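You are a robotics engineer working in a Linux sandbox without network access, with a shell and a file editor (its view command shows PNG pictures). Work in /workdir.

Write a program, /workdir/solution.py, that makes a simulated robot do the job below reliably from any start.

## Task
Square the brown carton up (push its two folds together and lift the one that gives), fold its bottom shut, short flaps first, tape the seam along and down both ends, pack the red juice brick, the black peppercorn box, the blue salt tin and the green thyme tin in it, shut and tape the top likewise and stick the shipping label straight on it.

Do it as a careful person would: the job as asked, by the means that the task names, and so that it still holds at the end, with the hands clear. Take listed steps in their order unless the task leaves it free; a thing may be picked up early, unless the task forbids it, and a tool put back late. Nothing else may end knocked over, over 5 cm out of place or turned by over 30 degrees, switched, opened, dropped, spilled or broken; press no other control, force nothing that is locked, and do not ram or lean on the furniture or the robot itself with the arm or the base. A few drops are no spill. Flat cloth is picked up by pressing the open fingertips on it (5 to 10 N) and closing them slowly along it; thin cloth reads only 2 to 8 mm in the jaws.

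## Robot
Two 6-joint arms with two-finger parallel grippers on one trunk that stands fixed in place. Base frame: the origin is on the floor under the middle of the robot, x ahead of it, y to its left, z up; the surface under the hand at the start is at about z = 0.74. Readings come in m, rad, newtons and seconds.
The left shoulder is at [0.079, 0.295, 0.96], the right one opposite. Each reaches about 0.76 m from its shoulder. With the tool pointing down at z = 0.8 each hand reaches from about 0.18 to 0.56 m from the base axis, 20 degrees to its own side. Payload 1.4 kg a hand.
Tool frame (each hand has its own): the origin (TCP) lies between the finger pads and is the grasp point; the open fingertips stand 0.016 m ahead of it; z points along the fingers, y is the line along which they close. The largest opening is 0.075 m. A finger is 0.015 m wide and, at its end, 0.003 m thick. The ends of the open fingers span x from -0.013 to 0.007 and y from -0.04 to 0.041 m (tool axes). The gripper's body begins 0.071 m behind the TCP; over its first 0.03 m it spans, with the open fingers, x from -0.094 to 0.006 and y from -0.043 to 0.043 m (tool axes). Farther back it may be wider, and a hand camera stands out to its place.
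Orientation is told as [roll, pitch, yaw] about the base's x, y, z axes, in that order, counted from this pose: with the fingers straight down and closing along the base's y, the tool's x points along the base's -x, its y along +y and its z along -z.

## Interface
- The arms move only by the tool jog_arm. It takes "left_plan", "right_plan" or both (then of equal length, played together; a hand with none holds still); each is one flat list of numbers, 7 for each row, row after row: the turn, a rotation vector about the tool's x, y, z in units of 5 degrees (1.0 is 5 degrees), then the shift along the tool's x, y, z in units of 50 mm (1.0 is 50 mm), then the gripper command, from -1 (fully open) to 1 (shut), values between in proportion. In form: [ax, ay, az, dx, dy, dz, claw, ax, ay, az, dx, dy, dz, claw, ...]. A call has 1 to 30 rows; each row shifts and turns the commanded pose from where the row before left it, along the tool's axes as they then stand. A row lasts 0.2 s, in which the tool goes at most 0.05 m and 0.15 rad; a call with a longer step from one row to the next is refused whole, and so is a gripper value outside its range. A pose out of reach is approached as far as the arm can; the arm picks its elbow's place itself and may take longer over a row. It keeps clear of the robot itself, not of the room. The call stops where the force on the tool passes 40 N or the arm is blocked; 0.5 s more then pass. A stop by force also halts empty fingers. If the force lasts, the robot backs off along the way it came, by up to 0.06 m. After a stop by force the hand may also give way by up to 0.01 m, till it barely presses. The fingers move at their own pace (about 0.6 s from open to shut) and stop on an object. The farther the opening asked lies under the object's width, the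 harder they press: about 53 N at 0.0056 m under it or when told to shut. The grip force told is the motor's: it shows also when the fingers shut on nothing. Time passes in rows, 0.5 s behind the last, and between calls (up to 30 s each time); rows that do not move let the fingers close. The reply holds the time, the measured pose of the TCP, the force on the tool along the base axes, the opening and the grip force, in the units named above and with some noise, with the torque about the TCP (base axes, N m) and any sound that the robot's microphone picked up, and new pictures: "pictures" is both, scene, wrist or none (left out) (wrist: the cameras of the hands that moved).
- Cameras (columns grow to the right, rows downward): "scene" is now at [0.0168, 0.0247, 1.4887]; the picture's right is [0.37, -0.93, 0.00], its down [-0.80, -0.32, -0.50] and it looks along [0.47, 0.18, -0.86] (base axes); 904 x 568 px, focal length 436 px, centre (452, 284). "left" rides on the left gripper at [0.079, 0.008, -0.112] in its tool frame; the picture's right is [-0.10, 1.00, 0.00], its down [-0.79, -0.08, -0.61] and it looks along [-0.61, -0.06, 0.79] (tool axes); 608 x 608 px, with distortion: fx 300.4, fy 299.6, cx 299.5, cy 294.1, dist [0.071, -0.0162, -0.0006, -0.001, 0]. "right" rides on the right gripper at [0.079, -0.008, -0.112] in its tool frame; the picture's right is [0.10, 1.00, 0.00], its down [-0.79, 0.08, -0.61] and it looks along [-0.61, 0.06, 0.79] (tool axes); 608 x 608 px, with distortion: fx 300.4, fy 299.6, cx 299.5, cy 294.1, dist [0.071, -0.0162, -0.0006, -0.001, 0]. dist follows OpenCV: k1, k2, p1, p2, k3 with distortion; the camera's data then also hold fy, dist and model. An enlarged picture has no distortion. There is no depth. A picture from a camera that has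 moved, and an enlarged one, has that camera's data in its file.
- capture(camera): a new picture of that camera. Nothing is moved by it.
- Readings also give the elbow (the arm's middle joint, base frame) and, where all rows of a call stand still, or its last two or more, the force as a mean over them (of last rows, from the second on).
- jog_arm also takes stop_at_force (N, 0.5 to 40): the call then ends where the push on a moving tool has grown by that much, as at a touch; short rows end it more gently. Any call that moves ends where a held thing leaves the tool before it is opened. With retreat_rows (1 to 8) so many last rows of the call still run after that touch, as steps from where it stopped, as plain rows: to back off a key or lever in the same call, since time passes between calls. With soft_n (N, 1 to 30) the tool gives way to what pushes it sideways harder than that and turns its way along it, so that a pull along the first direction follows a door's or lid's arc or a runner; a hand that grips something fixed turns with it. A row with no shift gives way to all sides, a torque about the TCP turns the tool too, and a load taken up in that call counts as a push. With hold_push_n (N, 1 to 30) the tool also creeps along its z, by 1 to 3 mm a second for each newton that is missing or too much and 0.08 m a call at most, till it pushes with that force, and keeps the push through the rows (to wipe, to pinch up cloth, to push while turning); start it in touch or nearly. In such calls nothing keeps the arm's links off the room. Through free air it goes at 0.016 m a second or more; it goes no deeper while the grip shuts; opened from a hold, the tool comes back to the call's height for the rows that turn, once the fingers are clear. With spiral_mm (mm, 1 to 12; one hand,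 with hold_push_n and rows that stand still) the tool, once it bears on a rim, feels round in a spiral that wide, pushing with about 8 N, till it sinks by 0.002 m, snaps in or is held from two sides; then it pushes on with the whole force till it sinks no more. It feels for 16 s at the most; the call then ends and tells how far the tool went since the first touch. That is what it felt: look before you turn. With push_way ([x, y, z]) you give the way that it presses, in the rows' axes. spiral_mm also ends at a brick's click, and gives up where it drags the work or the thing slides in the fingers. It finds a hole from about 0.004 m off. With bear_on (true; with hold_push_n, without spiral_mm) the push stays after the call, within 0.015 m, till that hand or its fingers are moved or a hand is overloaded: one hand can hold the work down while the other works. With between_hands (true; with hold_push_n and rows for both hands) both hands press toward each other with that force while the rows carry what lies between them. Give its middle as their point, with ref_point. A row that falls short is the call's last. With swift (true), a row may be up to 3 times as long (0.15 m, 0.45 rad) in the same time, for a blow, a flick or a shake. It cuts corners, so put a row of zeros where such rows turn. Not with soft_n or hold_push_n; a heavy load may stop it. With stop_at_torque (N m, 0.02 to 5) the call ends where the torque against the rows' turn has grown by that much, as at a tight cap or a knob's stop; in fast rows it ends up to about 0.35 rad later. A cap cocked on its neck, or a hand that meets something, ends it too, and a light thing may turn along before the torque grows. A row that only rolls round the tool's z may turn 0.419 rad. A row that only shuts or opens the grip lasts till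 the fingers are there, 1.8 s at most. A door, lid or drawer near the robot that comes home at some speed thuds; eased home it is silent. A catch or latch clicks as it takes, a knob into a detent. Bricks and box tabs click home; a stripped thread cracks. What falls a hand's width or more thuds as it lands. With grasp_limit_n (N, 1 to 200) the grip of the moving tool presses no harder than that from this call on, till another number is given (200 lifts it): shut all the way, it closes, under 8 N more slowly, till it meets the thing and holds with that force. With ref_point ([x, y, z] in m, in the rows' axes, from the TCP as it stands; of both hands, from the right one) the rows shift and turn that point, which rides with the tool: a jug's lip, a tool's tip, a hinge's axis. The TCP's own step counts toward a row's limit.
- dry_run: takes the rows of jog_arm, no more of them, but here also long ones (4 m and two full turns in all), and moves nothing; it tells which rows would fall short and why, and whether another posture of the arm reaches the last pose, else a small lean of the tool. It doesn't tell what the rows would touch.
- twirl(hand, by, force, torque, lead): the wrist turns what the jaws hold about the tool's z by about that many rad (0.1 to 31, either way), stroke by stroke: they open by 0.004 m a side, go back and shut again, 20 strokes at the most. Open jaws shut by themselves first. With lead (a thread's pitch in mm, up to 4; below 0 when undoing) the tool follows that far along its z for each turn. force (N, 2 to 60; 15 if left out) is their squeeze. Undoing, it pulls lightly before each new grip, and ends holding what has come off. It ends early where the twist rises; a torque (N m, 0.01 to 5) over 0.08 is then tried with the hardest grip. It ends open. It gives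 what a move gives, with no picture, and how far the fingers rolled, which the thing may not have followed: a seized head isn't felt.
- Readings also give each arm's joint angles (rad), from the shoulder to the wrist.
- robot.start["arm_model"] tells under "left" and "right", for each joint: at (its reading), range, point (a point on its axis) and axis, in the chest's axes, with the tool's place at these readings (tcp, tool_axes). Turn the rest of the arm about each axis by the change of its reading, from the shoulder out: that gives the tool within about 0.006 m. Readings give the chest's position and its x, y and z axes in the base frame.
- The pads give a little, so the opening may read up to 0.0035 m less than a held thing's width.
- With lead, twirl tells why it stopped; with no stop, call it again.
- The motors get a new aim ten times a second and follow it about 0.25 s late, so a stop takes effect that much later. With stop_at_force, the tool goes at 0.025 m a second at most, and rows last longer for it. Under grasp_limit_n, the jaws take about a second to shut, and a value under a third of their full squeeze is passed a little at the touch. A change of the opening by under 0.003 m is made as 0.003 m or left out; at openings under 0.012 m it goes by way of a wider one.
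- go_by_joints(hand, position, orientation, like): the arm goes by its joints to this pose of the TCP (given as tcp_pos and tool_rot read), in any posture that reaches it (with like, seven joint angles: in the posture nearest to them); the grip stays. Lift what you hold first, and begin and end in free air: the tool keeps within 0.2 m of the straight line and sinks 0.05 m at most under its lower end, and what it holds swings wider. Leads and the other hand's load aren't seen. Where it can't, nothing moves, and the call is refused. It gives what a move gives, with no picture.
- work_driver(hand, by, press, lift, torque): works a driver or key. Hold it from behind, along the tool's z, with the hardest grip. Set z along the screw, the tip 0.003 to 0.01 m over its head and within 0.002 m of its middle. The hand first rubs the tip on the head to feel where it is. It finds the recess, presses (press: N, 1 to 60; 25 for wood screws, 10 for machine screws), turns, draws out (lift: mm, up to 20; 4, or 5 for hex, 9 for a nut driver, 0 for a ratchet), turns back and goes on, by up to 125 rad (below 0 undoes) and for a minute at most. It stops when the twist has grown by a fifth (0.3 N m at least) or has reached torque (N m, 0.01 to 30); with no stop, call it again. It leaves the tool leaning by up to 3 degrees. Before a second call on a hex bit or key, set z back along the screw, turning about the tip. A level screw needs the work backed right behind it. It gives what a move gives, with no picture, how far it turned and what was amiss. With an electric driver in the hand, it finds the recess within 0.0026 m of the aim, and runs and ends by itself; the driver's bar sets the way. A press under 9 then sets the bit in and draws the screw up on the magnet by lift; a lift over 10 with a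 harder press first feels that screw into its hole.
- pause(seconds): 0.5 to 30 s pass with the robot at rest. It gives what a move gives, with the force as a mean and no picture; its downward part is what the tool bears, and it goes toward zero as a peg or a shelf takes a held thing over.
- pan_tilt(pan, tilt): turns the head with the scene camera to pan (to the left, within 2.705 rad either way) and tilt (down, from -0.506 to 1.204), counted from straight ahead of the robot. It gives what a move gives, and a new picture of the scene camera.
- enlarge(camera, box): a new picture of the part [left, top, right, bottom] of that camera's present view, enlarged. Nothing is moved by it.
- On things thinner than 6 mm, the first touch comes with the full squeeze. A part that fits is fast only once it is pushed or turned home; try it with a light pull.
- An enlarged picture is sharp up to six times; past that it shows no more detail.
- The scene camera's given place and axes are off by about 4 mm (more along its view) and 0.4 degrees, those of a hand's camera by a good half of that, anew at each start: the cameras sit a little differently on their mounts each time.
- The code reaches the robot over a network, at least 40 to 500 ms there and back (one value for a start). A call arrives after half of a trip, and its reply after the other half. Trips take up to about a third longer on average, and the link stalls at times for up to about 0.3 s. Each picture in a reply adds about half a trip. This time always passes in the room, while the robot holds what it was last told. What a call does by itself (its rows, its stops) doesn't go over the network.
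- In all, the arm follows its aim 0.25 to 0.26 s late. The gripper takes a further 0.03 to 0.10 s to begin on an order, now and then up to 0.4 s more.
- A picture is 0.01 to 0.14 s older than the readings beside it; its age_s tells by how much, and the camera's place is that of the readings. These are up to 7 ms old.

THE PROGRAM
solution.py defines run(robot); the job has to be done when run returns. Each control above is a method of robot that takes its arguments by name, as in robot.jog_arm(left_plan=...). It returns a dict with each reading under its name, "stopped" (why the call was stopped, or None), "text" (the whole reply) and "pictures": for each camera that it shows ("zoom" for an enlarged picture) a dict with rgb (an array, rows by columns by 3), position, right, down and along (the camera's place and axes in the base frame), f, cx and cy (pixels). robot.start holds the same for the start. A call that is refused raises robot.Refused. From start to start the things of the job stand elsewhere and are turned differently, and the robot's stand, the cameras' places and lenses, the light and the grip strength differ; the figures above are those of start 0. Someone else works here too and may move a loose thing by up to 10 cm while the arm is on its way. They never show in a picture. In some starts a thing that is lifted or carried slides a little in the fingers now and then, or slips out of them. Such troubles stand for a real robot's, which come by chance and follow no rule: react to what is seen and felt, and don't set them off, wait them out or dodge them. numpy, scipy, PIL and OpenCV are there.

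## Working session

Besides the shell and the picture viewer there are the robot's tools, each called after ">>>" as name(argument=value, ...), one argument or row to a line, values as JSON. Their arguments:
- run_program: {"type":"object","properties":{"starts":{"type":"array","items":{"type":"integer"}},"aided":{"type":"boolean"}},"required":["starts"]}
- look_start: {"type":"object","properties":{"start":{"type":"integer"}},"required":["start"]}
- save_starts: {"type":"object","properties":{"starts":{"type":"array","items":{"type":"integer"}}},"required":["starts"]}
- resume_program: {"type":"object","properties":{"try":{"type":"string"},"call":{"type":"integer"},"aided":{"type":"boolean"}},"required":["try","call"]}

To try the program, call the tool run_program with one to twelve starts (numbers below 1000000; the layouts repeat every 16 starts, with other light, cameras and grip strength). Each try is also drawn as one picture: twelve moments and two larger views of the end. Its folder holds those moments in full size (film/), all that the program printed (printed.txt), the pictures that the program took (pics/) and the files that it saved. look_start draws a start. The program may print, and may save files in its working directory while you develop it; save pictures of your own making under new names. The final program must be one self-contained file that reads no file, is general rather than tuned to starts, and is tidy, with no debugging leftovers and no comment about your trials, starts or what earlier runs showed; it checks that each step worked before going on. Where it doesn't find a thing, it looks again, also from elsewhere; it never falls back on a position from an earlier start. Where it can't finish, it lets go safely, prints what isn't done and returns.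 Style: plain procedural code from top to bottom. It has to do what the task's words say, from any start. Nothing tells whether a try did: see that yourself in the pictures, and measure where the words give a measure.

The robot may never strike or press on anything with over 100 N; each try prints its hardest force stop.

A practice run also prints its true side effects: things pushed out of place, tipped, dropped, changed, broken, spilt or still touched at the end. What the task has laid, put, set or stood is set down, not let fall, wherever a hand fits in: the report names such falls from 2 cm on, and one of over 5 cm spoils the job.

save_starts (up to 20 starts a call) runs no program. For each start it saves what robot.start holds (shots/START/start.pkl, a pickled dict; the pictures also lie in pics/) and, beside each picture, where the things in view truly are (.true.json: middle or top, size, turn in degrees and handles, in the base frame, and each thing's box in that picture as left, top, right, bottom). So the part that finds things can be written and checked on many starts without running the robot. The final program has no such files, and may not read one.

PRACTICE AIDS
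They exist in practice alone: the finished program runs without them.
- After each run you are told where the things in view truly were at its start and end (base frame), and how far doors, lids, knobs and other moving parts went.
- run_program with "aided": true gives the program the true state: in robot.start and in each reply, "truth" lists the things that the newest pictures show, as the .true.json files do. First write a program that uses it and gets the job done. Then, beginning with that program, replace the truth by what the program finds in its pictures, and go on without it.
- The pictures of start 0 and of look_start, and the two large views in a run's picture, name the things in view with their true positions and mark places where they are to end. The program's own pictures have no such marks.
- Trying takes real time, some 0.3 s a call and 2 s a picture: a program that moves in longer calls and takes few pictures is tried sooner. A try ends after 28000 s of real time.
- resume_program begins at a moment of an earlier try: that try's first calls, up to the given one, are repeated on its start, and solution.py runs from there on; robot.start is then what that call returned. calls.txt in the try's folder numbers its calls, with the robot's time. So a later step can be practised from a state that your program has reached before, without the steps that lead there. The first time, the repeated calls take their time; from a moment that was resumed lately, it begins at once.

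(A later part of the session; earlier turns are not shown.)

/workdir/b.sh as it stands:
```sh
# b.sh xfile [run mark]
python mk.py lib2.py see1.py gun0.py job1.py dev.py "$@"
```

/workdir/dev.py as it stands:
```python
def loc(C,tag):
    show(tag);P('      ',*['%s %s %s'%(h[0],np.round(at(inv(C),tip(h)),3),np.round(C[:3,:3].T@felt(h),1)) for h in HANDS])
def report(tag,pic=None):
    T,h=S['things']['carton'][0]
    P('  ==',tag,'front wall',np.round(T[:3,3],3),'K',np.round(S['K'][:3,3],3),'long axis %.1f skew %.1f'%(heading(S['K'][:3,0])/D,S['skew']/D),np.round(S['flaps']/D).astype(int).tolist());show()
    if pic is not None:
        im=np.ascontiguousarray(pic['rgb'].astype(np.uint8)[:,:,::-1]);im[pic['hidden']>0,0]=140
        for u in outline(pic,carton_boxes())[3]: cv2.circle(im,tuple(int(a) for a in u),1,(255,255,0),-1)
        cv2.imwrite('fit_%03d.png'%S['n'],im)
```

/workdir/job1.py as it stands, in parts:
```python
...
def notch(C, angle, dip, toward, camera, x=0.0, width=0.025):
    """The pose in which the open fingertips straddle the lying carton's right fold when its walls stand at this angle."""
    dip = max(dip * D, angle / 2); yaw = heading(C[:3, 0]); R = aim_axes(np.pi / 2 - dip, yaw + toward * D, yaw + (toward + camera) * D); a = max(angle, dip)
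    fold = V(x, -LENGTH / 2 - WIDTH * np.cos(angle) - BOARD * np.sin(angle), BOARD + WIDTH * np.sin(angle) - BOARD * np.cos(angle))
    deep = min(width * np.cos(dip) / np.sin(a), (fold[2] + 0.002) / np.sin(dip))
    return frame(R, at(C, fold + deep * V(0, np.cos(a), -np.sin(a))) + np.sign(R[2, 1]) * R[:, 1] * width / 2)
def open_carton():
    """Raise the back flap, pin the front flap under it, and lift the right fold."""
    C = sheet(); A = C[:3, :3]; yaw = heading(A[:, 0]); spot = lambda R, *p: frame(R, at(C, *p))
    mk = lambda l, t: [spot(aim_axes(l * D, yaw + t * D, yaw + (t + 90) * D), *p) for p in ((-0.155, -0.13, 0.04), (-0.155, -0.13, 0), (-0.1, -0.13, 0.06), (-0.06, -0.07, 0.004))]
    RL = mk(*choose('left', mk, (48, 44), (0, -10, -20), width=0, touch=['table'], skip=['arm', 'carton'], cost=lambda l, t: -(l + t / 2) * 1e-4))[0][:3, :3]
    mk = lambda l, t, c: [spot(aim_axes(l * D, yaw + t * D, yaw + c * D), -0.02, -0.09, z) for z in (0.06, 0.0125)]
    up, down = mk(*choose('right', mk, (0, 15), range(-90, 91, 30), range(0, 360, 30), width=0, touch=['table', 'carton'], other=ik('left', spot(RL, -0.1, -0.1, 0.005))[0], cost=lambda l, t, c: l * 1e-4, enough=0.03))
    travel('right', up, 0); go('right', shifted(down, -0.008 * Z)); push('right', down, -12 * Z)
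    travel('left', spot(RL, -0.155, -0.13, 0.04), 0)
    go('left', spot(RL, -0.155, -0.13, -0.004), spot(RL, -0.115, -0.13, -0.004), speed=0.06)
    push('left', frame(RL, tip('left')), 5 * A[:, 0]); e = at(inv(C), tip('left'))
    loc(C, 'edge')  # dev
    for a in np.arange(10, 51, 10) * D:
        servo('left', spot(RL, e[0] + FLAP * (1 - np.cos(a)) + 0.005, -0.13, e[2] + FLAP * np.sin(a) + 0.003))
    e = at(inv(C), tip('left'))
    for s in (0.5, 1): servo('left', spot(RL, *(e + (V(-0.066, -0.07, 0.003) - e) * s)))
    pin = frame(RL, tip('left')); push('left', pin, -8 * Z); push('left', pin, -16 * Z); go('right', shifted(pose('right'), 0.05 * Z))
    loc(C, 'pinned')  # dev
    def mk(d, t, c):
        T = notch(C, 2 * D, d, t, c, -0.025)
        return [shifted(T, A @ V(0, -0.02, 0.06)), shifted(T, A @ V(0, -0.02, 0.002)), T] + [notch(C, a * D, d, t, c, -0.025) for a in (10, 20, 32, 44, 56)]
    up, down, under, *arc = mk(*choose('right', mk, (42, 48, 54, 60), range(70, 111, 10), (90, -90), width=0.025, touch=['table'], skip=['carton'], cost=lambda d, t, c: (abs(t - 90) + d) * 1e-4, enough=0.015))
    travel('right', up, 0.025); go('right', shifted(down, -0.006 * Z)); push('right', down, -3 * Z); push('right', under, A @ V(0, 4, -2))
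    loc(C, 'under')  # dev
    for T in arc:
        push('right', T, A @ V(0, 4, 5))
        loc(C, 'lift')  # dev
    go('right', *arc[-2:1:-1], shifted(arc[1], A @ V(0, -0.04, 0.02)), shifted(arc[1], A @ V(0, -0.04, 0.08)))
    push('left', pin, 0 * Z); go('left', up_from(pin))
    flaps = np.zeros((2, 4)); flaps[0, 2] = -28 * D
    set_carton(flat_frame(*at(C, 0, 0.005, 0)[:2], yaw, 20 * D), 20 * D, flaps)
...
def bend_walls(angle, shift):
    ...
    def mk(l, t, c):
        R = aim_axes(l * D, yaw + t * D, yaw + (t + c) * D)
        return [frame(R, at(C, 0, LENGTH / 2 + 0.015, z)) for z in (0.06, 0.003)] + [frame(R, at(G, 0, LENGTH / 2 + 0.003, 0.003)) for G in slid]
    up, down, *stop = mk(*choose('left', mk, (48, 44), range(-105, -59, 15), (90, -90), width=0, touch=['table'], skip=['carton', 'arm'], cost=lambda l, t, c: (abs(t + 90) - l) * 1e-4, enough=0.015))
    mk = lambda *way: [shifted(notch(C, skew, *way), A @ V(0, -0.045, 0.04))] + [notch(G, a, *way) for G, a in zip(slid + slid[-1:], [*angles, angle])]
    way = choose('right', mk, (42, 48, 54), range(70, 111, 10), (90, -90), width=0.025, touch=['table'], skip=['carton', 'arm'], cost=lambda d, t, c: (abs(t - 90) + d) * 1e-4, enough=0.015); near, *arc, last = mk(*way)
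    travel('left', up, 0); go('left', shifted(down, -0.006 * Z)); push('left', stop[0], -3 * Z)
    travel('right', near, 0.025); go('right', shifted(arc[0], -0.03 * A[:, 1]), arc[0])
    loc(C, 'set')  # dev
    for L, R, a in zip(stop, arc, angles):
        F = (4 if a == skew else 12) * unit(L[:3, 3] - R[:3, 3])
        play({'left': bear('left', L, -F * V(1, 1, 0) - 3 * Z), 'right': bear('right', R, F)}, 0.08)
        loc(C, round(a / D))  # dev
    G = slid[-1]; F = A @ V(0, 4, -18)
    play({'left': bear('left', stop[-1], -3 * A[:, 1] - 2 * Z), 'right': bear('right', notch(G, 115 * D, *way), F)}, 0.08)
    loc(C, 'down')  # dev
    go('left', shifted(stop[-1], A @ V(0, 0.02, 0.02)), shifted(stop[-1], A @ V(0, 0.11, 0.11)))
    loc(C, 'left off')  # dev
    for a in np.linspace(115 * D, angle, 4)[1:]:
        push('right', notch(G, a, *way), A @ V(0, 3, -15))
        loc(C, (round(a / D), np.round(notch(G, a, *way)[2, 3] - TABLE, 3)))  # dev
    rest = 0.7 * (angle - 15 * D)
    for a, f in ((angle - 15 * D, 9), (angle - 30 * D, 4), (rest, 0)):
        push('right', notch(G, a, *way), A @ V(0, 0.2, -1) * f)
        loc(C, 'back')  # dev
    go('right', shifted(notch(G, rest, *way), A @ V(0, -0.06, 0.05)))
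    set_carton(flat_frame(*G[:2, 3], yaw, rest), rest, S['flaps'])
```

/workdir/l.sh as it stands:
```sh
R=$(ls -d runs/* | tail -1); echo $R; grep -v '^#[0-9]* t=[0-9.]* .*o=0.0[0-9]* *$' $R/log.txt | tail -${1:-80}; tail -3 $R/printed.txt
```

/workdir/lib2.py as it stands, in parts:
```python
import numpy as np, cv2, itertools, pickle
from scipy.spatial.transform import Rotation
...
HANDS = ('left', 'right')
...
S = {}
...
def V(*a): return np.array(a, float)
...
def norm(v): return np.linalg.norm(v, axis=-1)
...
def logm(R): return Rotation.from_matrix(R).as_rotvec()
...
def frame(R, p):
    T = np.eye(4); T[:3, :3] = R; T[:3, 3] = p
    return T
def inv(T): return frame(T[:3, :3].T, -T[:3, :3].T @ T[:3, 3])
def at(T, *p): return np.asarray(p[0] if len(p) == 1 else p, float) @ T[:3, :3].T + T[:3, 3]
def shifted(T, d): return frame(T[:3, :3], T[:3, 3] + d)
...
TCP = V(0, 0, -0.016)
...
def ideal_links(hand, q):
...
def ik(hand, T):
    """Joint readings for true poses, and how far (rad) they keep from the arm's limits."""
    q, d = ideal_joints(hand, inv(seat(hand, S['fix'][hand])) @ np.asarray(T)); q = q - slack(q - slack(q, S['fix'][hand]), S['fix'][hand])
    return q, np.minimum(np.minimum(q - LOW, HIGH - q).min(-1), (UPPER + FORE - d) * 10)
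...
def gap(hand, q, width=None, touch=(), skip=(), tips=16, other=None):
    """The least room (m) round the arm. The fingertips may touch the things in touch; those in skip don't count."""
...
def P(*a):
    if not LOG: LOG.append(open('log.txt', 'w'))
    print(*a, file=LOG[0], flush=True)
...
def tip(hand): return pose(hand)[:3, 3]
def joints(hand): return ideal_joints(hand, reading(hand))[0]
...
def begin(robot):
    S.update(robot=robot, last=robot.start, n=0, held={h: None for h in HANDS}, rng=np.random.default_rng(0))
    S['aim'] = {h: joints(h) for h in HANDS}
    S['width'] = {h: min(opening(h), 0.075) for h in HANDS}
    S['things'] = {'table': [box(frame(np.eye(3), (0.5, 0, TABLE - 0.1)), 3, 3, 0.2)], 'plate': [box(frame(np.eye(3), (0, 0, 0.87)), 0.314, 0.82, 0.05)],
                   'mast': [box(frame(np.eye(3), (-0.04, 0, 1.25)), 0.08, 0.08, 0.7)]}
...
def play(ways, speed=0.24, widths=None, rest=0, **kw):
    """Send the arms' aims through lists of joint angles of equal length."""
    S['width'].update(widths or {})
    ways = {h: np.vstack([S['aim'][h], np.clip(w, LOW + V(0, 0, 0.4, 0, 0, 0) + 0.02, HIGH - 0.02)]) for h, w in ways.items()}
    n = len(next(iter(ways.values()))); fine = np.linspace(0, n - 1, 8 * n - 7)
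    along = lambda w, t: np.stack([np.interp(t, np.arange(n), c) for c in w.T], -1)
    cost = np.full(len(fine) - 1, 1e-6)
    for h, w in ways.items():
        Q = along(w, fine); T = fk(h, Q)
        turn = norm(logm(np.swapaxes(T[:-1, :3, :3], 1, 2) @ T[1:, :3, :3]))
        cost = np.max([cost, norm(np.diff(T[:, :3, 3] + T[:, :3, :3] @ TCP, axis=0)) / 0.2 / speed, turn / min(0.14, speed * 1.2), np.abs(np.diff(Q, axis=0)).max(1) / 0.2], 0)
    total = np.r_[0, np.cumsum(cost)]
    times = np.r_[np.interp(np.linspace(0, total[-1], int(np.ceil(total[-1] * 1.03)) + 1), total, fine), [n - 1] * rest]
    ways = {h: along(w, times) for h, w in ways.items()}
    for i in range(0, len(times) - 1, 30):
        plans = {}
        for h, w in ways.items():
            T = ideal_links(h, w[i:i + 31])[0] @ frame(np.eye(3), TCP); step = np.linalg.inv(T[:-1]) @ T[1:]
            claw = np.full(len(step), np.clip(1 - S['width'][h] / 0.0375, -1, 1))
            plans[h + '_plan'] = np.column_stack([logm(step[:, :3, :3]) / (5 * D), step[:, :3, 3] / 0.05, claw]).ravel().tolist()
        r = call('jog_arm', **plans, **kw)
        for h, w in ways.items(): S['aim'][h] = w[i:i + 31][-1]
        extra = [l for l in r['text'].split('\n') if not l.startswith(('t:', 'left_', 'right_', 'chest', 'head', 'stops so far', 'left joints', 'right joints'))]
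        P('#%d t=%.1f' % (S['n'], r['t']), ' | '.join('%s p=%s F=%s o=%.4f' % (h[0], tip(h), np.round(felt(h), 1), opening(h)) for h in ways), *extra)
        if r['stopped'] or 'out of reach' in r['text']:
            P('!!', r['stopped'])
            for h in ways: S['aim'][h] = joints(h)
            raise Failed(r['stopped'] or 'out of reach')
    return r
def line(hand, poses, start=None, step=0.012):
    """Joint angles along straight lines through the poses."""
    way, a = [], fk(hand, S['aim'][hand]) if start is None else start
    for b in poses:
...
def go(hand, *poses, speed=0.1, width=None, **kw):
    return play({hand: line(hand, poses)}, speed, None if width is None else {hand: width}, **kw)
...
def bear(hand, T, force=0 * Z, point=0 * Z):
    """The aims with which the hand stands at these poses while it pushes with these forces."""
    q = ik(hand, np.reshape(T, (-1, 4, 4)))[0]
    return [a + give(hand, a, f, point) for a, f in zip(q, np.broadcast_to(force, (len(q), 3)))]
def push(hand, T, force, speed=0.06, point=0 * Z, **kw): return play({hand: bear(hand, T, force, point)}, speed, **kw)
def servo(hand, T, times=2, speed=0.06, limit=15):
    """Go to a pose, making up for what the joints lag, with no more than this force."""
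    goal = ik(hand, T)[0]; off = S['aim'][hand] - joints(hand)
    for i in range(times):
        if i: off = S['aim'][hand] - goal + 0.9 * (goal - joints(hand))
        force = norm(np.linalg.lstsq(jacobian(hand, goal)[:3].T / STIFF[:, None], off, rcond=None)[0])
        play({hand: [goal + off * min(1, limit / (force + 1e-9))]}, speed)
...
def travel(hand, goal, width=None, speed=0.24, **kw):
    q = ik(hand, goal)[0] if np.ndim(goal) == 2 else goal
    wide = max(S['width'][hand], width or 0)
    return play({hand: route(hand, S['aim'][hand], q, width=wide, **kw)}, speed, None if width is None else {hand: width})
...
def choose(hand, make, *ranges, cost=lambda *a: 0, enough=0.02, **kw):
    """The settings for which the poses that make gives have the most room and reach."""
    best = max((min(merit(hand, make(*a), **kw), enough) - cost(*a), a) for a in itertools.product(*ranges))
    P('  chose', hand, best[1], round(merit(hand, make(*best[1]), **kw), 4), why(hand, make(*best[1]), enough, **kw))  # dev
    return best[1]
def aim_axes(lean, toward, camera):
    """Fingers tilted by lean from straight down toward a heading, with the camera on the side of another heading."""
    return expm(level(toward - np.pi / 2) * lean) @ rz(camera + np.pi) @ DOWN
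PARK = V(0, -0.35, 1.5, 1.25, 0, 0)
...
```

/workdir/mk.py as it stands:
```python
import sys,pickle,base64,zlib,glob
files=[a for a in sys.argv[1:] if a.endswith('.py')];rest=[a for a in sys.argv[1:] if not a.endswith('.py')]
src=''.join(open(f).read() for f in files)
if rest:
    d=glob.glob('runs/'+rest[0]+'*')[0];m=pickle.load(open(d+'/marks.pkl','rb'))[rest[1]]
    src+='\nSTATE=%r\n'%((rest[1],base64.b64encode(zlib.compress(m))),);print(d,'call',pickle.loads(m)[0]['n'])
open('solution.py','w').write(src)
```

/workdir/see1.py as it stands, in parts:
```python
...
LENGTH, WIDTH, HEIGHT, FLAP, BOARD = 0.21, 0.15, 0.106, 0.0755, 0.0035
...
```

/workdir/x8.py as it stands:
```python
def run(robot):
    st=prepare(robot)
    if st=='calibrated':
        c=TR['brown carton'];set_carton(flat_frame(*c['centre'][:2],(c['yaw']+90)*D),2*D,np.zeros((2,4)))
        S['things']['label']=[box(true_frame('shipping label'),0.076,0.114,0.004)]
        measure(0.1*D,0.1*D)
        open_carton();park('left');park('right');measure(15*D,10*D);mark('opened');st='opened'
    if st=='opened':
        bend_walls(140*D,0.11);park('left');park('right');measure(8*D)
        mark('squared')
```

```bash
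cd /workdir && sh l.sh 90 | cut -c1-230
```

```text
runs/026_start6
  == measured 0.78 front wall [0.506 0.099 0.742] K [0.506 0.024 0.746] long axis 89.8 skew 2.2 [[0, 0, 0, 0], [0, 0, 0, 0]]
   T  ([0.505, 0.1, 0.742], -90.0, 0) 
  chose left (44, 0) 0.0238 {}
  chose right (15, 90, 120) 0.0316 {}
   T edge ([0.505, 0.1, 0.742], -90.0, 0) 
       l [-0.124 -0.129  0.   ] [ 4.9 -0.2 -0.3] r [-0.017 -0.091  0.01 ] [ -0.4   0.1 -11.2]
   T pinned ([0.525, 0.104, 0.742], -91.0, 0) bbf:-39
       l [-0.07  -0.061 -0.001] [  0.3  -0.3 -16.1] r [-0.006 -0.092  0.048] [-0.1 -1.1  2.6]
  chose right (60, 110, 90) 0.0011 {'reach': ((0.1), 7, [0.3, 1.1, 0.6, 1.4, 0.6, -0.1]), 'red tape gun': ((0.001), 1)}
   T under ([0.525, 0.104, 0.742], -91.0, 0) bbf:-39
       l [-0.07  -0.061 -0.001] [  0.2  -0.3 -16. ] r [-0.024 -0.237  0.009] [-1.   3.6 -2.7]
   T lift ([0.525, 0.104, 0.742], -91.0, 0) bbf:-36 lw:6
       l [-0.07  -0.061 -0.001] [  0.2  -0.3 -16. ] r [-0.025 -0.236  0.021] [-0.6  3.4  4.6]
   T lift ([0.524, 0.105, 0.742], -91.0, 0) bbf:-26 lw:16
       l [-0.07  -0.061 -0.001] [  0.3  -0.3 -16. ] r [-0.024 -0.23   0.048] [-0.6  3.8  3.8]
   T lift ([0.523, 0.109, 0.742], -88.0, 0) bbf:-16 lw:21
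       l [-0.07  -0.06  -0.001] [  0.   -0.3 -16. ] r [-0.017 -0.223  0.06 ] [-1.8  2.5  8. ]
   T lift ([0.523, 0.113, 0.742], -87.0, 0) bbf:5 lw:32
       l [-0.07  -0.058 -0.   ] [  0.2  -0.3 -16.3] r [-0.012 -0.206  0.088] [-2.5  3.9  6.9]
   T lift ([0.522, 0.12, 0.742], -84.0, 0) bbf:-10 lw:23
       l [-0.07  -0.057 -0.001] [ -0.2  -0.3 -15.6] r [-0.032 -0.149  0.142] [-0.8 -0.2  1.5]
  == measured 0.92 front wall [0.525 0.12  0.742] K [0.532 0.046 0.757] long axis 95.3 skew 10.7 [[1, -1, -10, 1], [3, -1, -1, 8]]
   T  ([0.525, 0.121, 0.742], -85.0, 0) 
MARK opened 102
  chose left (48, -75, -90) 0.007 {'green thyme tin': ((0.012), 1), 'label': ((0.007), 5)}
  chose right (42, 70, 90) -1.1804 {'reach': ((-0.18), 8, [0.4, 1.3, 0.2, 1.3, 0.3, 0.7]), 'red tape gun': ((-0.008), 1)}
   T set ([0.524, 0.127, 0.742], -85.0, 0) bbf:-8 lw:10
       l [-0.001  0.119 -0.001] [ 0.8 -2.8 -3.8] r [ 0.006 -0.228  0.026] [-0.   1.6 -1.7]
   T 11 ([0.524, 0.128, 0.742], -86.0, 0) bbf:-8 lw:10
       l [-0.002  0.114 -0.001] [ 0.7 -5.5 -3.2] r [ 0.003 -0.222  0.025] [-0.5  3.8 -1.1]
   T 27 ([0.524, 0.122, 0.742], -86.0, 0) bbf:-8 lw:21
       l [0.001 0.105 0.   ] [  0.7 -12.8  -3.2] r [ 0.    -0.217  0.054] [-1.1  9.7 -1.4]
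   T 44 ([0.525, 0.109, 0.742], -85.0, 0) bbf:-8 lw:40
       l [0.003 0.092 0.   ] [ -0.2 -12.1  -3.1] r [ 0.003 -0.205  0.095] [-1.   9.2 -3.5]
   T 60 ([0.526, 0.091, 0.742], -86.0, 0) bbf:-8 lw:52
       l [0.003 0.074 0.   ] [  0.2 -12.   -3.5] r [ 0.002 -0.203  0.115] [-1.7  8.4 -4. ]
   T 77 ([0.533, 0.068, 0.743], -87.0, 1) bbf:-8 lw:67
       l [0.005 0.052 0.   ] [ -0.1 -11.5  -3.1] r [ 0.004 -0.196  0.135] [-0.3 10.1 -6. ]
#113 t=179.6 l p=[0.5151 0.1246 0.7399] F=[ 0.4 -5.4  0.3] o=0.0000 | r p=[ 0.5203 -0.0301  0.8774] F=[-0.9  1.2 -3.6] o=0.0263 stopped in row 2 (right hand): the held thing left the tool; the commanded pose is now the measured on
!! stopped in row 2 (right hand): the held thing left the tool; the commanded pose is now the measured one
  File "solution.py", line 180, in play
    raise Failed(r['stopped'] or 'out of reach')
<run_path>.Failed: stopped in row 2 (right hand): the held thing left the tool; the commanded pose is now the measured one
```

```bash
cd /workdir
python - <<'E'
s=open('lib2.py').read()
s=s.replace("""            for h in ways: S['aim'][h] = joints(h)
""","""            for h in ways: S['aim'][h] = joints(h)
            P('   ft', *[S['last'][h + '_ft_force'] for h in HANDS])  # dev
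            if 'left the tool' in r['text'] and all(S['held'][h] is None for h in ways):
                row = min(i + int(re.search(r'row (\\d+)', r['stopped'])[1]), len(times) - 1)
                return play({h: w[row:] for h, w in ways.items()}, speed, **kw)
""").replace("import numpy as np, cv2, itertools, pickle","import numpy as np, cv2, itertools, pickle, re")
open('lib2.py','w').write(s)
s=open('job1.py').read()
s=s.replace("dip = max(dip * D, angle / 2)","dip = max(dip * D, 0.4 * angle)")
s=s.replace("-0.02, -0.09, z) for z in (0.06, 0.0125)]","0, -0.09, z) for z in (0.06, 0.0125)]").replace("other=ik('left', spot(RL, -0.1, -0.1, 0.005))[0]","other=ik('left', spot(RL, -0.05, -0.13, 0.075))[0]")
i=s.index("    go('left', spot(RL, -0.155, -0.13, -0.004)");j=s.index("    pin = frame(RL, tip('left'))")
s=s[:i]+"""    go('left', spot(RL, -0.155, -0.13, -0.004), spot(RL, -0.115, -0.13, -0.004), speed=0.06); anchor = tip('right')
    play({'left': bear('left', frame(RL, tip('left')), 5 * A[:, 0]), 'right': bear('right', down, -12 * Z - 4 * A[:, 0])}, 0.06); e = at(inv(C), tip('left')) - (tip('right') - anchor) @ A
    loc(C, 'edge')  # dev
    for a in V(10, 20, 32, 46, 62, 80) * D:
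        servo('left', spot(RL, e[0] + FLAP * (1 - np.cos(a)) + 0.005 + (tip('right') - anchor) @ A[:, 0], -0.13, e[2] + FLAP * np.sin(min(a, 55 * D)) + 0.003), limit=10)
        loc(C, 'flap')  # dev
    play({'left': bear('left', spot(RL, -0.115, -0.1, 0.05)), 'right': bear('right', down, -10 * Z)}, 0.08); C = shifted(C, (tip('right') - anchor) * V(1, 1, 0))
    for p in ((-0.085, -0.07, 0.022), (-0.068, -0.07, 0.004)): servo('left', spot(RL, *p), limit=8)
"""+s[j:]
s=s.replace("for a in (10, 20, 32, 44, 56)]","for a in (10, 20, 30, 40, 48)]")
s=s.replace("F = (4 if a == skew else 12) * unit","F = (4 if a == skew else min(11, 6.3 * norm(L[:3, 3] - R[:3, 3]) / np.sin(a) / 0.25)) * unit").replace("F = A @ V(0, 4, -18)","F = A @ V(0, 3, -11)").replace("A @ V(0, 3, -15))","A @ V(0, 2, -9))").replace("((angle - 15 * D, 9), (angle - 30 * D, 4)","((angle - 15 * D, 6), (angle - 30 * D, 3)")
s=s.replace("flaps[0, 2] = -28 * D","flaps[0, 2] = -45 * D")
open('job1.py','w').write(s)
E
sh b.sh x8.py 019 calibrated && python mock.py 6 | tail -3; grep -E "chose|UNREACH" log.txt
```

```text
runs/019_start6 call 61
  chose left (44, 0) 0.0238 {}
  chose right (15, 60, 270) -0.0054 {'reach': ((0.26), 0, [0.6, 1.1, 0.9, 0.9, 0.2, -0.9]), 'arm': ((-0.005), 1)}
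  chose right (60, 110, 90) 0.0039 {'reach': ((0.08), 7, [0.3, 1.2, 0.6, 1.4, 0.6, -0.1]), 'red tape gun': ((0.004), 1)}
  chose left (44, -60, -90) 0.0183 {}
  chose right (42, 90, 90) 0.0153 {}
```

>>> resume_program(
  try="runs/019_start6",
  call=61,
  aided=true,
)

```text
start 6: the program crashed; ended at 116 s after 11 calls; force stops 0; side effects: kit carton back is still touched; kit carton back bottom is still touched; picture: runs/027_start6/film.png
truly, at the start (base frame, m): brown carton middle [0.505, 0.1, 0.742], turned -90.0 degrees; red juice brick middle [0.398, 0.269, 0.758], turned 2.0 degrees; brown carton inside top [0.458, 0.1, 0.818], turned -90.0 degrees; black peppercorn box middle [0.41, 0.37, 0.755], turned 0.0 degrees; blue salt tin middle [0.594, 0.443, 0.76], turned -133.0 degrees; green thyme tin middle [0.488, 0.39, 0.759], turned -179.0 degrees; shipping label middle [0.65, 0.3, 0.815], turned -90.0 degrees; brown carton back bottom flap middle [0.414, -0.05, 0.751], turned to 0.0 degrees (shut 90.0, open 0.0); brown carton front bottom flap middle [0.414, 0.1, 0.742], turned to 0.0 degrees (shut 90.0, open 0.0); brown carton left bottom flap middle [0.418, 0.13, 0.748], turned to 0.0 degrees (shut 90.0, open 0.0); brown carton right bottom flap middle [0.418, -0.08, 0.744], turned to -0.0 degrees (shut 90.0, open 0.0); brown carton back wall middle [0.505, -0.05, 0.751], turned to 178.0 degrees (shut 90.0, open 0.0); brown carton left wall middle [0.505, 0.13, 0.748], turned to 2.0 degrees (shut 90.0, open 0.0); brown carton back top flap middle [0.596, -0.05, 0.751], turned to 0.0 degrees (shut 90.0, open 0.0); brown carton left top flap middle [0.592, 0.13, 0.748], turned to 0.0 degrees (shut 90.0, open 0.0);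 brown carton front top flap middle [0.596, 0.1, 0.742], turned to 0.0 degrees (shut 90.0, open 0.0)
truly, at the end (base frame, m): brown carton middle [0.505, 0.1, 0.742], turned -90.0 degrees; red juice brick middle [0.398, 0.269, 0.758], turned 2.0 degrees; brown carton inside top [0.458, 0.1, 0.819], turned -90.0 degrees; black peppercorn box middle [0.41, 0.37, 0.755], turned 0.0 degrees; blue salt tin middle [0.594, 0.443, 0.76], turned -133.0 degrees; green thyme tin middle [0.488, 0.39, 0.759], turned -179.0 degrees; shipping label middle [0.65, 0.3, 0.815], turned -90.0 degrees; brown carton back bottom flap middle [0.415, -0.05, 0.759], turned to -12.2 degrees (shut 90.0, open 0.0); brown carton back wall middle [0.505, -0.05, 0.751], turned to 178.0 degrees (shut 90.0, open 0.0); brown carton back top flap middle [0.597, -0.05, 0.751], turned to 0.0 degrees (shut 90.0, open 0.0); brown carton left wall middle [0.505, 0.13, 0.748], turned to 2.0 degrees (shut 90.0, open 0.0); brown carton front top flap middle [0.596, 0.1, 0.742], turned to 0.0 degrees (shut 90.0, open 0.0); brown carton front bottom flap middle [0.413, 0.099, 0.742], turned to 0.0 degrees (shut 90.0, open 0.0); brown carton left top flap middle [0.592, 0.13, 0.748], turned to 0.0 degrees (shut 90.0, open 0.0); brown carton left bottom flap middle [0.417, 0.13, 0.748], turned to 0.0 degrees (shut 90.0, open 0.0); red tape gun middle [0.554, -0.281, 0.769], turned 10.0 degrees
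truly, parts that move: brown carton back bottom flap turns from 90 (shut) to 0 (open) degrees: 0 at the start, -12.2 to 0 on the way, -12.2 at the end; brown carton front bottom flap turns from 90 (shut) to 0 (open) degrees: 0 at the start, 0 to 0 on the way, 0 at the end; brown carton left bottom flap turns from 90 (shut) to 0 (open) degrees: 0 at the start, 0 to 0 on the way, 0 at the end; brown carton right bottom flap turns from 90 (shut) to 0 (open) degrees: -0 at the start, -0 to -0 on the way, -0 at the end; brown carton back wall turns from 90 (shut) to 0 (open) degrees: 178 at the start, 178 to 178 on the way, 178 at the end; brown carton left wall turns from 90 (shut) to 0 (open) degrees: 2 at the start, 2 to 2 on the way, 2 at the end; brown carton back top flap turns from 90 (shut) to 0 (open) degrees: 0 at the start, 0 to 0 on the way, 0 at the end; brown carton left top flap turns from 90 (shut) to 0 (open) degrees: 0 at the start, 0 to 0 on the way, 0 at the end
Traceback (most recent call last):
  File "solution.py", line 583, in run
    open_carton();park('left');park('right');measure(15*D,10*D);mark('opened');st='opened'
    ~~~~~~~~~~~^^
  File "solution.py", line 517, in open_carton
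    servo('left', spot(RL, e[0] + FLAP * (1 - np.cos(a)) + 0.005 + (tip('right') - anchor) @ A[:, 0], -0.13, e[2] + FLAP * np.sin(min(a, 55 * D)) + 0.003), limit=10)
    ~~~~~^^^^^^^^^^^^^^^^^^^^^^^^^^^^^^^^^^^^^^^^^^^^^^^^^^^^^^^^^^^^^^^^^^^^^^^^^^^^^^^^^^^^^^^^^^^^^^^^^^^^^^^^^^^^^^^^^^^^^^^^^^^^^^^^^^^^^^^^^^^^^^^^^^^^^^^^^^^^
  File "solution.py", line 209, in servo
    play({hand: [goal + off * min(1, limit / (force + 1e-9))]}, speed)
    ~~~~^^^^^^^^^^^^^^^^^^^^^^^^^^^^^^^^^^^^^^^^^^^^^^^^^^^^^^^^^^^^^^
  File "solution.py", line 184, in play
    raise Failed(r['stopped'] or 'out of reach')
<run_path>.Failed: out of reach
```

```bash
cd /workdir && sh l.sh 90 | cut -c1-230
```

```text
runs/027_start6
  == measured 0.78 front wall [0.506 0.099 0.742] K [0.506 0.024 0.746] long axis 89.8 skew 2.2 [[0, 0, 0, 0], [0, 0, 0, 0]]
   T  ([0.505, 0.1, 0.742], -90.0, 0) 
  chose left (44, 0) 0.0238 {}
  chose right (15, 60, 270) -0.0054 {'reach': ((0.26), 0, [0.6, 1.1, 0.9, 0.9, 0.2, -0.9]), 'arm': ((-0.005), 1)}
   T edge ([0.505, 0.1, 0.742], -90.0, 0) 
       l [-0.123 -0.129  0.   ] [ 5.3 -0.3 -0.3] r [ 0.   -0.09  0.01] [ -4.1  -0.1 -11.3]
   T flap ([0.505, 0.1, 0.742], -90.0, 0) bbf:-6
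       l [-0.123 -0.128  0.01 ] [ 3.5 -0.1  2.9] r [ 0.   -0.09  0.01] [ -4.1  -0.1 -11.3]
#72 t=115.7 l p=[ 0.3843 -0.0287  0.7572] F=[2.6 0.1 5.2] o=0.0000 left hand out of reach, approached as far as the arm can: row 2 (row 2: the arm would meet the other arm; short by 0.008 m and 0.0 rad)
!! None
   ft [-6.9, 0.0, -6.1] [2.0, -0.3, 10.5]
  File "solution.py", line 184, in play
    raise Failed(r['stopped'] or 'out of reach')
<run_path>.Failed: out of reach
```

```bash
cd /workdir && python - <<'E'
s=open('job1.py').read()
i=s.index("    mk = lambda l, t, c: [spot(aim_axes(l * D, yaw + t * D, yaw + c * D), 0, -0.09, z)");j=s.index("    travel('right', up, 0); go('right', shifted(down, -0.008 * Z)); push('right', down, -12 * Z)")
s=s[:i]+"""    mk = lambda l, t, c, x: [spot(aim_axes(l * D, yaw + t * D, yaw + (t + c) * D), x, -0.14, z) for z in (0.06, 0.0125)]
    up, down = mk(*choose('right', mk, (15, 22), range(0, 121, 20), range(0, 360, 30), (0, 0.03), width=0, touch=['table', 'carton'], other=ik('left', [spot(RL, -0.05, -0.08, 0.075), spot(RL, -0.1, -0.13, 0.03)])[0], cost=lambda l, t, c, x: l * 1e-4, enough=0.04))
"""+s[j:]
s=s.replace("(tip('right') - anchor) @ A[:, 0], -0.13, e[2]","(tip('right') - anchor) @ A[:, 0], np.interp(a / D, (20, 80), (-0.13, -0.08)), e[2]").replace("spot(RL, -0.115, -0.1, 0.05)","spot(RL, -0.115, -0.075, 0.05)")
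open('job1.py','w').write(s)
E
sh b.sh x8.py 019 calibrated && python mock.py 6 | tail -3; grep -E "chose|UNREACH" log.txt
```

```text
runs/019_start6 call 61
  chose left (44, 0) 0.0238 {}
  chose right (15, 80, 30, 0.03) 0.0261 {'reach': ((0.33), 0, [0.3, 1.1, 1.0, 1.0, 0.3, 1.6]), 'carton': ((0.032), 1), 'arm': ((0.026), 0)}
UNREACHABLE right [1.3627 1.5639 0.7113 0.8374 0.8606 2.3636] -0.30458398754328275
  chose right (60, 110, 90) 0.0052 {'reach': ((0.07), 7, [0.3, 1.2, 0.6, 1.4, 0.6, -0.1]), 'red tape gun': ((0.005), 1)}
  chose left (44, -60, -90) 0.0175 {}
  chose right (42, 90, 90) 0.014 {'reach': ((0.14), 8, [0.4, 1.1, 0.7, 1.0, 0.6, 0.4])}
```

>>> resume_program(
  try="runs/019_start6",
  call=61,
  aided=true,
)

```text
start 6: the program crashed; ended at 110 s after 7 calls; force stops 1, the hardest at 40 N; side effects: kit carton back is still touched; picture: runs/028_start6/film.png
truly, at the start (base frame, m): brown carton middle [0.505, 0.1, 0.742], turned -90.0 degrees; red juice brick middle [0.398, 0.269, 0.758], turned 2.0 degrees; brown carton inside top [0.458, 0.1, 0.818], turned -90.0 degrees; black peppercorn box middle [0.41, 0.37, 0.755], turned 0.0 degrees; blue salt tin middle [0.594, 0.443, 0.76], turned -133.0 degrees; green thyme tin middle [0.488, 0.39, 0.759], turned -179.0 degrees; shipping label middle [0.65, 0.3, 0.815], turned -90.0 degrees; brown carton back bottom flap middle [0.414, -0.05, 0.751], turned to 0.0 degrees (shut 90.0, open 0.0); brown carton front bottom flap middle [0.414, 0.1, 0.742], turned to 0.0 degrees (shut 90.0, open 0.0); brown carton left bottom flap middle [0.418, 0.13, 0.748], turned to 0.0 degrees (shut 90.0, open 0.0); brown carton right bottom flap middle [0.418, -0.08, 0.744], turned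 to -0.0 degrees (shut 90.0, open 0.0); brown carton back wall middle [0.505, -0.05, 0.751], turned to 178.0 degrees (shut 90.0, open 0.0); brown carton left wall middle [0.505, 0.13, 0.748], turned to 2.0 degrees (shut 90.0, open 0.0); brown carton back top flap middle [0.596, -0.05, 0.751], turned to 0.0 degrees (shut 90.0, open 0.0); brown carton left top flap middle [0.592, 0.13, 0.748], turned to 0.0 degrees (shut 90.0, open 0.0); brown carton front top flap middle [0.596, 0.1, 0.742], turned to 0.0 degrees (shut 90.0, open 0.0)
truly, at the end (base frame, m): brown carton middle [0.504, 0.101, 0.743], turned -90.0 degrees; red juice brick middle [0.398, 0.269, 0.758], turned 2.0 degrees; brown carton inside top [0.457, 0.099, 0.82], turned -90.0 degrees; black peppercorn box middle [0.41, 0.37, 0.755], turned 0.0 degrees; blue salt tin middle [0.594, 0.443, 0.76], turned -133.0 degrees; green thyme tin middle [0.488, 0.39, 0.759], turned -179.0 degrees; shipping label middle [0.65, 0.3, 0.815], turned -90.0 degrees; brown carton back wall middle [0.505, -0.049, 0.75], turned to 178.0 degrees (shut 90.0, open 0.0); brown carton back bottom flap middle [0.414, -0.05, 0.75], turned to 0.0 degrees (shut 90.0, open 0.0); brown carton back top flap middle [0.597, -0.049, 0.75], turned to 0.0 degrees (shut 90.0, open 0.0); brown carton front bottom flap middle [0.413, 0.1, 0.743], turned to -0.0 degrees (shut 90.0, open 0.0); brown carton front top flap middle [0.596, 0.101, 0.743], turned to -0.0 degrees (shut 90.0, open 0.0); brown carton left bottom flap middle [0.417, 0.13, 0.75], turned to 0.0 degrees (shut 90.0, open 0.0); brown carton left wall middle [0.504, 0.131, 0.75], turned to 2.0 degrees (shut 90.0, open 0.0); brown carton left top flap middle [0.592, 0.131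, 0.75], turned to 0.0 degrees (shut 90.0, open 0.0); red tape gun middle [0.554, -0.281, 0.769], turned 10.0 degrees
truly, parts that move: brown carton back bottom flap turns from 90 (shut) to 0 (open) degrees: 0 at the start, 0 to 0 on the way, 0 at the end; brown carton front bottom flap turns from 90 (shut) to 0 (open) degrees: 0 at the start, 0 to 0 on the way, -0 at the end; brown carton left bottom flap turns from 90 (shut) to 0 (open) degrees: 0 at the start, 0 to 0 on the way, 0 at the end; brown carton right bottom flap turns from 90 (shut) to 0 (open) degrees: -0 at the start, -0 to -0 on the way, -0 at the end; brown carton back wall turns from 90 (shut) to 0 (open) degrees: 178 at the start, 178 to 178 on the way, 178 at the end; brown carton left wall turns from 90 (shut) to 0 (open) degrees: 2 at the start, 2 to 2 on the way, 2 at the end; brown carton back top flap turns from 90 (shut) to 0 (open) degrees: 0 at the start, 0 to 0 on the way, 0 at the end; brown carton left top flap turns from 90 (shut) to 0 (open) degrees: 0 at the start, 0 to 0 on the way, 0 at the end
Traceback (most recent call last):
  File "solution.py", line 583, in run
    open_carton();park('left');park('right');measure(15*D,10*D);mark('opened');st='opened'
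    ~~~~~~~~~~~^^
  File "solution.py", line 513, in open_carton
    go('left', spot(RL, -0.155, -0.13, -0.004), spot(RL, -0.115, -0.13, -0.004), speed=0.06); anchor = tip('right')
    ~~^^^^^^^^^^^^^^^^^^^^^^^^^^^^^^^^^^^^^^^^^^^^^^^^^^^^^^^^^^^^^^^^^^^^^^^^^^^^^^^^^^^^^^
  File "solution.py", line 196, in go
    return play({hand: line(hand, poses)}, speed, None if width is None else {hand: width}, **kw)
  File "solution.py", line 184, in play
    raise Failed(r['stopped'] or 'out of reach')
<run_path>.Failed: stopped in row 8 (left hand): the force on the tool passed its limit at 40 N (the readings are from after the stop); the commanded pose is now the measured one
```

```bash
cd /workdir && sh l.sh 90 | cut -c1-230
```

```text
runs/028_start6
  == measured 0.77 front wall [0.506 0.099 0.742] K [0.506 0.024 0.746] long axis 89.8 skew 2.2 [[0, 0, 0, 0], [0, 0, 0, 0]]
   T  ([0.505, 0.1, 0.742], -90.0, 0) 
  chose left (44, 0) 0.0238 {}
  chose right (15, 80, 30, 0.03) 0.0261 {'reach': ((0.33), 0, [0.3, 1.1, 1.0, 1.0, 0.3, 1.6]), 'carton': ((0.032), 1), 'arm': ((0.026), 0)}
#68 t=109.6 l p=[ 0.3678 -0.0328  0.7444] F=[10.1  0.5 -9.2] o=0.0000 stopped in row 8 (left hand): the force on the tool passed its limit at 40 N (the readings are from after the stop); the commanded pose is now the measured one
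!! stopped in row 8 (left hand): the force on the tool passed its limit at 40 N (the readings are from after the stop); the commanded pose is now the measured one
   ft [-0.4, 0.4, 0.4] [0.7, -0.3, 0.5]
  File "solution.py", line 184, in play
    raise Failed(r['stopped'] or 'out of reach')
<run_path>.Failed: stopped in row 8 (left hand): the force on the tool passed its limit at 40 N (the readings are from after the stop); the commanded pose is now the measured one
```

```bash
cd /workdir && python - <<'E'
s=open('lib2.py').read()
s=s.replace("            for h in ways: S['aim'][h] = joints(h)\n","            for h in HANDS if r['stopped'] else ways: S['aim'][h] = joints(h)\n")
open('lib2.py','w').write(s)
s=open('job1.py').read()
s=s.replace("x, -0.14, z) for z in (0.06, 0.0125)]","x, -0.095, z) for z in (0.06, 0.0125)]").replace("(0, 0.03), width=0","(0.02, 0.045), width=0").replace("np.interp(a / D, (20, 80), (-0.13, -0.08))","np.interp(a / D, (20, 80), (-0.13, -0.1))").replace("spot(RL, -0.05, -0.08, 0.075)","spot(RL, -0.05, -0.1, 0.075)")
s=s.replace("""    travel('left', spot(RL, -0.155, -0.13, 0.04), 0)
    go('left', spot(RL, -0.155, -0.13, -0.004), spot(RL, -0.115, -0.13, -0.004), speed=0.06); anchor = tip('right')
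""","""    travel('left', spot(RL, -0.145, -0.13, 0.04), 0)
    go('left', spot(RL, -0.145, -0.13, -0.004), speed=0.05); loc(C, 'table')
    go('left', spot(RL, -0.135, -0.13, -0.001), spot(RL, -0.115, -0.13, -0.001), speed=0.025); anchor = tip('right')
""")
open('job1.py','w').write(s)
E
sh b.sh x8.py 019 calibrated && python mock.py 6 | tail -3; grep -E "chose|UNREACH" log.txt
```

```text
runs/019_start6 call 61
  chose left (44, 0) 0.0238 {}
  chose right (22, 80, 30, 0.045) 0.0206 {'reach': ((0.21), 0, [0.4, 1.2, 0.8, 0.9, 0.4, 1.6]), 'table': ((0.038), 1), 'carton': ((0.026), 1), 'arm': ((0.033), 0)}
UNREACHABLE right [1.385  1.5733 0.7239 0.6449 0.8822 2.5147] -0.45573635560199355
  chose right (60, 110, 90) 0.0055 {'reach': ((0.06), 7, [0.3, 1.2, 0.5, 1.4, 0.6, -0.1]), 'red tape gun': ((0.005), 1)}
  chose left (44, -60, -90) 0.0178 {}
  chose right (42, 80, 90) 0.0151 {}
```

>>> resume_program(
  try="runs/019_start6",
  call=61,
  aided=true,
)

```text
start 6: the program crashed; ended at 120 s after 16 calls; force stops 0; side effects: kit carton back is still touched; kit carton back bottom is still touched; picture: runs/029_start6/film.png
truly, at the start (base frame, m): brown carton middle [0.505, 0.1, 0.742], turned -90.0 degrees; red juice brick middle [0.398, 0.269, 0.758], turned 2.0 degrees; brown carton inside top [0.458, 0.1, 0.818], turned -90.0 degrees; black peppercorn box middle [0.41, 0.37, 0.755], turned 0.0 degrees; blue salt tin middle [0.594, 0.443, 0.76], turned -133.0 degrees; green thyme tin middle [0.488, 0.39, 0.759], turned -179.0 degrees; shipping label middle [0.65, 0.3, 0.815], turned -90.0 degrees; brown carton back bottom flap middle [0.414, -0.05, 0.751], turned to 0.0 degrees (shut 90.0, open 0.0); brown carton front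 bottom flap middle [0.414, 0.1, 0.742], turned to 0.0 degrees (shut 90.0, open 0.0); brown carton left bottom flap middle [0.418, 0.13, 0.748], turned to 0.0 degrees (shut 90.0, open 0.0); brown carton right bottom flap middle [0.418, -0.08, 0.744], turned to -0.0 degrees (shut 90.0, open 0.0); brown carton back wall middle [0.505, -0.05, 0.751], turned to 178.0 degrees (shut 90.0, open 0.0); brown carton left wall middle [0.505, 0.13, 0.748], turned to 2.0 degrees (shut 90.0, open 0.0); brown carton back top flap middle [0.596, -0.05, 0.751], turned to 0.0 degrees (shut 90.0, open 0.0); brown carton left top flap middle [0.592, 0.13, 0.748], turned to 0.0 degrees (shut 90.0, open 0.0); brown carton front top flap middle [0.596, 0.1, 0.742], turned to 0.0 degrees (shut 90.0, open 0.0)
truly, at the end (base frame, m): brown carton middle [0.511, 0.1, 0.749], turned -88.0 degrees; red juice brick middle [0.398, 0.269, 0.758], turned 2.0 degrees; brown carton inside top [0.474, 0.099, 0.831], turned -88.0 degrees; black peppercorn box middle [0.41, 0.37, 0.755], turned 0.0 degrees; blue salt tin middle [0.594, 0.443, 0.76], turned -133.0 degrees; green thyme tin middle [0.488, 0.39, 0.759], turned -179.0 degrees; shipping label middle [0.65, 0.3, 0.815], turned -90.0 degrees; brown carton back bottom flap middle [0.428, -0.052, 0.779], turned to -14.7 degrees (shut 90.0, open 0.0); brown carton back top flap middle [0.607, -0.047, 0.751], turned to -6.4 degrees (shut 90.0, open 0.0); brown carton back wall middle [0.516, -0.05, 0.758], turned to 178.0 degrees (shut 90.0, open 0.0); brown carton front top flap middle [0.602, 0.102, 0.742], turned to 6.9 degrees (shut 90.0, open 0.0); brown carton front bottom flap middle [0.42, 0.098, 0.761], turned to -0.0 degrees (shut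 90.0, open 0.0); brown carton left top flap middle [0.598, 0.133, 0.748], turned to -6.2 degrees (shut 90.0, open 0.0); brown carton left wall middle [0.511, 0.13, 0.756], turned to 2.0 degrees (shut 90.0, open 0.0); brown carton left bottom flap middle [0.424, 0.128, 0.767], turned to 0.0 degrees (shut 90.0, open 0.0); red tape gun middle [0.554, -0.281, 0.769], turned 10.0 degrees
truly, parts that move: brown carton back bottom flap turns from 90 (shut) to 0 (open) degrees: 0 at the start, -14.7 to 0.5 on the way, -14.7 at the end; brown carton front bottom flap turns from 90 (shut) to 0 (open) degrees: 0 at the start, 0 to 0 on the way, -0 at the end; brown carton left bottom flap turns from 90 (shut) to 0 (open) degrees: 0 at the start, 0 to 0 on the way, 0 at the end; brown carton right bottom flap turns from 90 (shut) to 0 (open) degrees: -0 at the start, -0 to -0 on the way, -0 at the end; brown carton back wall turns from 90 (shut) to 0 (open) degrees: 178 at the start, 178 to 178 on the way, 178 at the end; brown carton left wall turns from 90 (shut) to 0 (open) degrees: 2 at the start, 2 to 2 on the way, 2 at the end; brown carton back top flap turns from 90 (shut) to 0 (open) degrees: 0 at the start, -6.4 to 0 on the way, -6.4 at the end; brown carton left top flap turns from 90 (shut) to 0 (open) degrees: 0 at the start, -6.2 to 0 on the way, -6.2 at the end
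Traceback (most recent call last):
  File "solution.py", line 584, in run
    open_carton();park('left');park('right');measure(15*D,10*D);mark('opened');st='opened'
    ~~~~~~~~~~~^^
  File "solution.py", line 518, in open_carton
    servo('left', spot(RL, e[0] + FLAP * (1 - np.cos(a)) + 0.005 + (tip('right') - anchor) @ A[:, 0], np.interp(a / D, (20, 80), (-0.13, -0.1)), e[2] + FLAP * np.sin(min(a, 55 * D)) + 0.003), limit=10)
    ~~~~~^^^^^^^^^^^^^^^^^^^^^^^^^^^^^^^^^^^^^^^^^^^^^^^^^^^^^^^^^^^^^^^^^^^^^^^^^^^^^^^^^^^^^^^^^^^^^^^^^^^^^^^^^^^^^^^^^^^^^^^^^^^^^^^^^^^^^^^^^^^^^^^^^^^^^^^^^^^^^^^^^^^^^^^^^^^^^^^^^^^^^^^^^^^^^^^^
  File "solution.py", line 209, in servo
    play({hand: [goal + off * min(1, limit / (force + 1e-9))]}, speed)
    ~~~~^^^^^^^^^^^^^^^^^^^^^^^^^^^^^^^^^^^^^^^^^^^^^^^^^^^^^^^^^^^^^^
  File "solution.py", line 184, in play
    raise Failed(r['stopped'] or 'out of reach')
<run_path>.Failed: out of reach
```

```bash
cd /workdir && sh l.sh 90 | cut -c1-230
```

```text
runs/029_start6
  == measured 0.78 front wall [0.506 0.099 0.742] K [0.506 0.024 0.746] long axis 89.8 skew 2.2 [[0, 0, 0, 0], [0, 0, 0, 0]]
   T  ([0.505, 0.1, 0.742], -90.0, 0) 
  chose left (44, 0) 0.0238 {}
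  chose right (22, 80, 30, 0.045) 0.021 {'reach': ((0.21), 0, [0.4, 1.2, 0.8, 0.9, 0.4, 1.6]), 'table': ((0.038), 1), 'carton': ((0.025), 1), 'arm': ((0.033), 0)}
   T table ([0.505, 0.1, 0.742], -90.0, 0) 
       l [-0.147 -0.13  -0.   ] [ 2.8 -0.  -1.4] r [ 0.048 -0.098  0.011] [ -0.4   0.4 -11.6]
   T edge ([0.502, 0.099, 0.742], -88.0, 0) 
       l [-0.123 -0.133  0.001] [5.2 0.2 0.3] r [ 0.046 -0.097  0.01 ] [ -4.6  -0.  -11.3]
   T flap ([0.5, 0.098, 0.744], -87.0, 2) bbf:-6 ftf:2
       l [-0.121 -0.131  0.015] [4.4 0.4 2.3] r [ 0.047 -0.097  0.01 ] [ -4.7  -0.1 -11.2]
   T flap ([0.501, 0.098, 0.746], -87.0, 4) bbf:-9 btf:-4 ftf:4 ltf:-4
       l [-0.118 -0.131  0.027] [7.  1.1 2. ] r [ 0.048 -0.097  0.01 ] [ -4.8  -0.1 -11.2]
   T flap ([0.51, 0.099, 0.749], -88.0, 7) bbf:-15 btf:-6 ftf:7 ltf:-6
       l [-0.107 -0.127  0.044] [8.3 2.1 2.5] r [ 0.055 -0.096  0.011] [ -5.7  -0.5 -10.5]
#77 t=120.2 l p=[ 0.3994 -0.0264  0.7839] F=[10.8  2.9  1.2] o=0.0000 left hand out of reach, approached as far as the arm can: row 1 (row 1: the arm would meet the other arm; short by 0.007 m and 0.0 rad)
!! None
   ft [-10.0, -3.4, -3.9] [-1.2, -2.2, 10.0]
  File "solution.py", line 184, in play
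    raise Failed(r['stopped'] or 'out of reach')
<run_path>.Failed: out of reach
```

```bash
cd /workdir && cat > x9.py <<'E'
def rows(h,Qs):
    T=ideal_links(h,np.array([S['aim'][h]]+list(Qs)))[0]@frame(np.eye(3),TCP);st=np.linalg.inv(T[:-1])@T[1:]
    return np.column_stack([logm(st[:,:3,:3])/(5*D),st[:,:3,3]/0.05,np.full(len(st),1.0)]).ravel().tolist()
def run(robot):
    begin(robot);rng=np.random.default_rng(1);S['things']={}
    for h in HANDS: play({h:[PARK+V(0.3 if h=='left' else -0.3,0,0,0,0,0)]},widths={h:0})
    out=[]
    while len(out)<150:
        R=[aim_axes(rng.uniform(0,55)*D,rng.uniform(-130,40)*D*s,rng.uniform(0,360)*D) for s in (1,-1)]
        p=V(rng.uniform(0.33,0.48),rng.uniform(-0.1,0.0),rng.uniform(0.8,0.9));o=V(rng.uniform(-0.12,0.12),0,rng.uniform(-0.06,0.06))
        qr,m=ik('right',frame(R[1],p));ys=np.linspace(0.33,-0.03,37)
        ql,ml=ik('left',[frame(R[0],p+o+Y*y) for y in ys])
        if m<0.1 or ml.min()<0.1 or np.abs(np.diff(ql,axis=0)).max()>0.3 or qr[2]<0.6 or ql[:,2].min()<0.6: continue
        g=gap('left',ql,other=qr)
        if g[0]<0.1 or g.min()>0.0: continue
        ways={'left':[*np.linspace(S['aim']['left'],ql[0],4)[1:],ql[-1]],'right':[*np.linspace(S['aim']['right'],qr,4)[1:],qr]}
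        r=robot.dry_run(**{h+'_plan':rows(h,w) for h,w in ways.items()})
        out.append((ql,qr,r['text']));P(len(out),r['text'][:600].replace('\n',' / '))
    pickle.dump(out,open('meet.pkl','wb'))
E
python mk.py lib2.py x9.py
```

```text
(no output)
```

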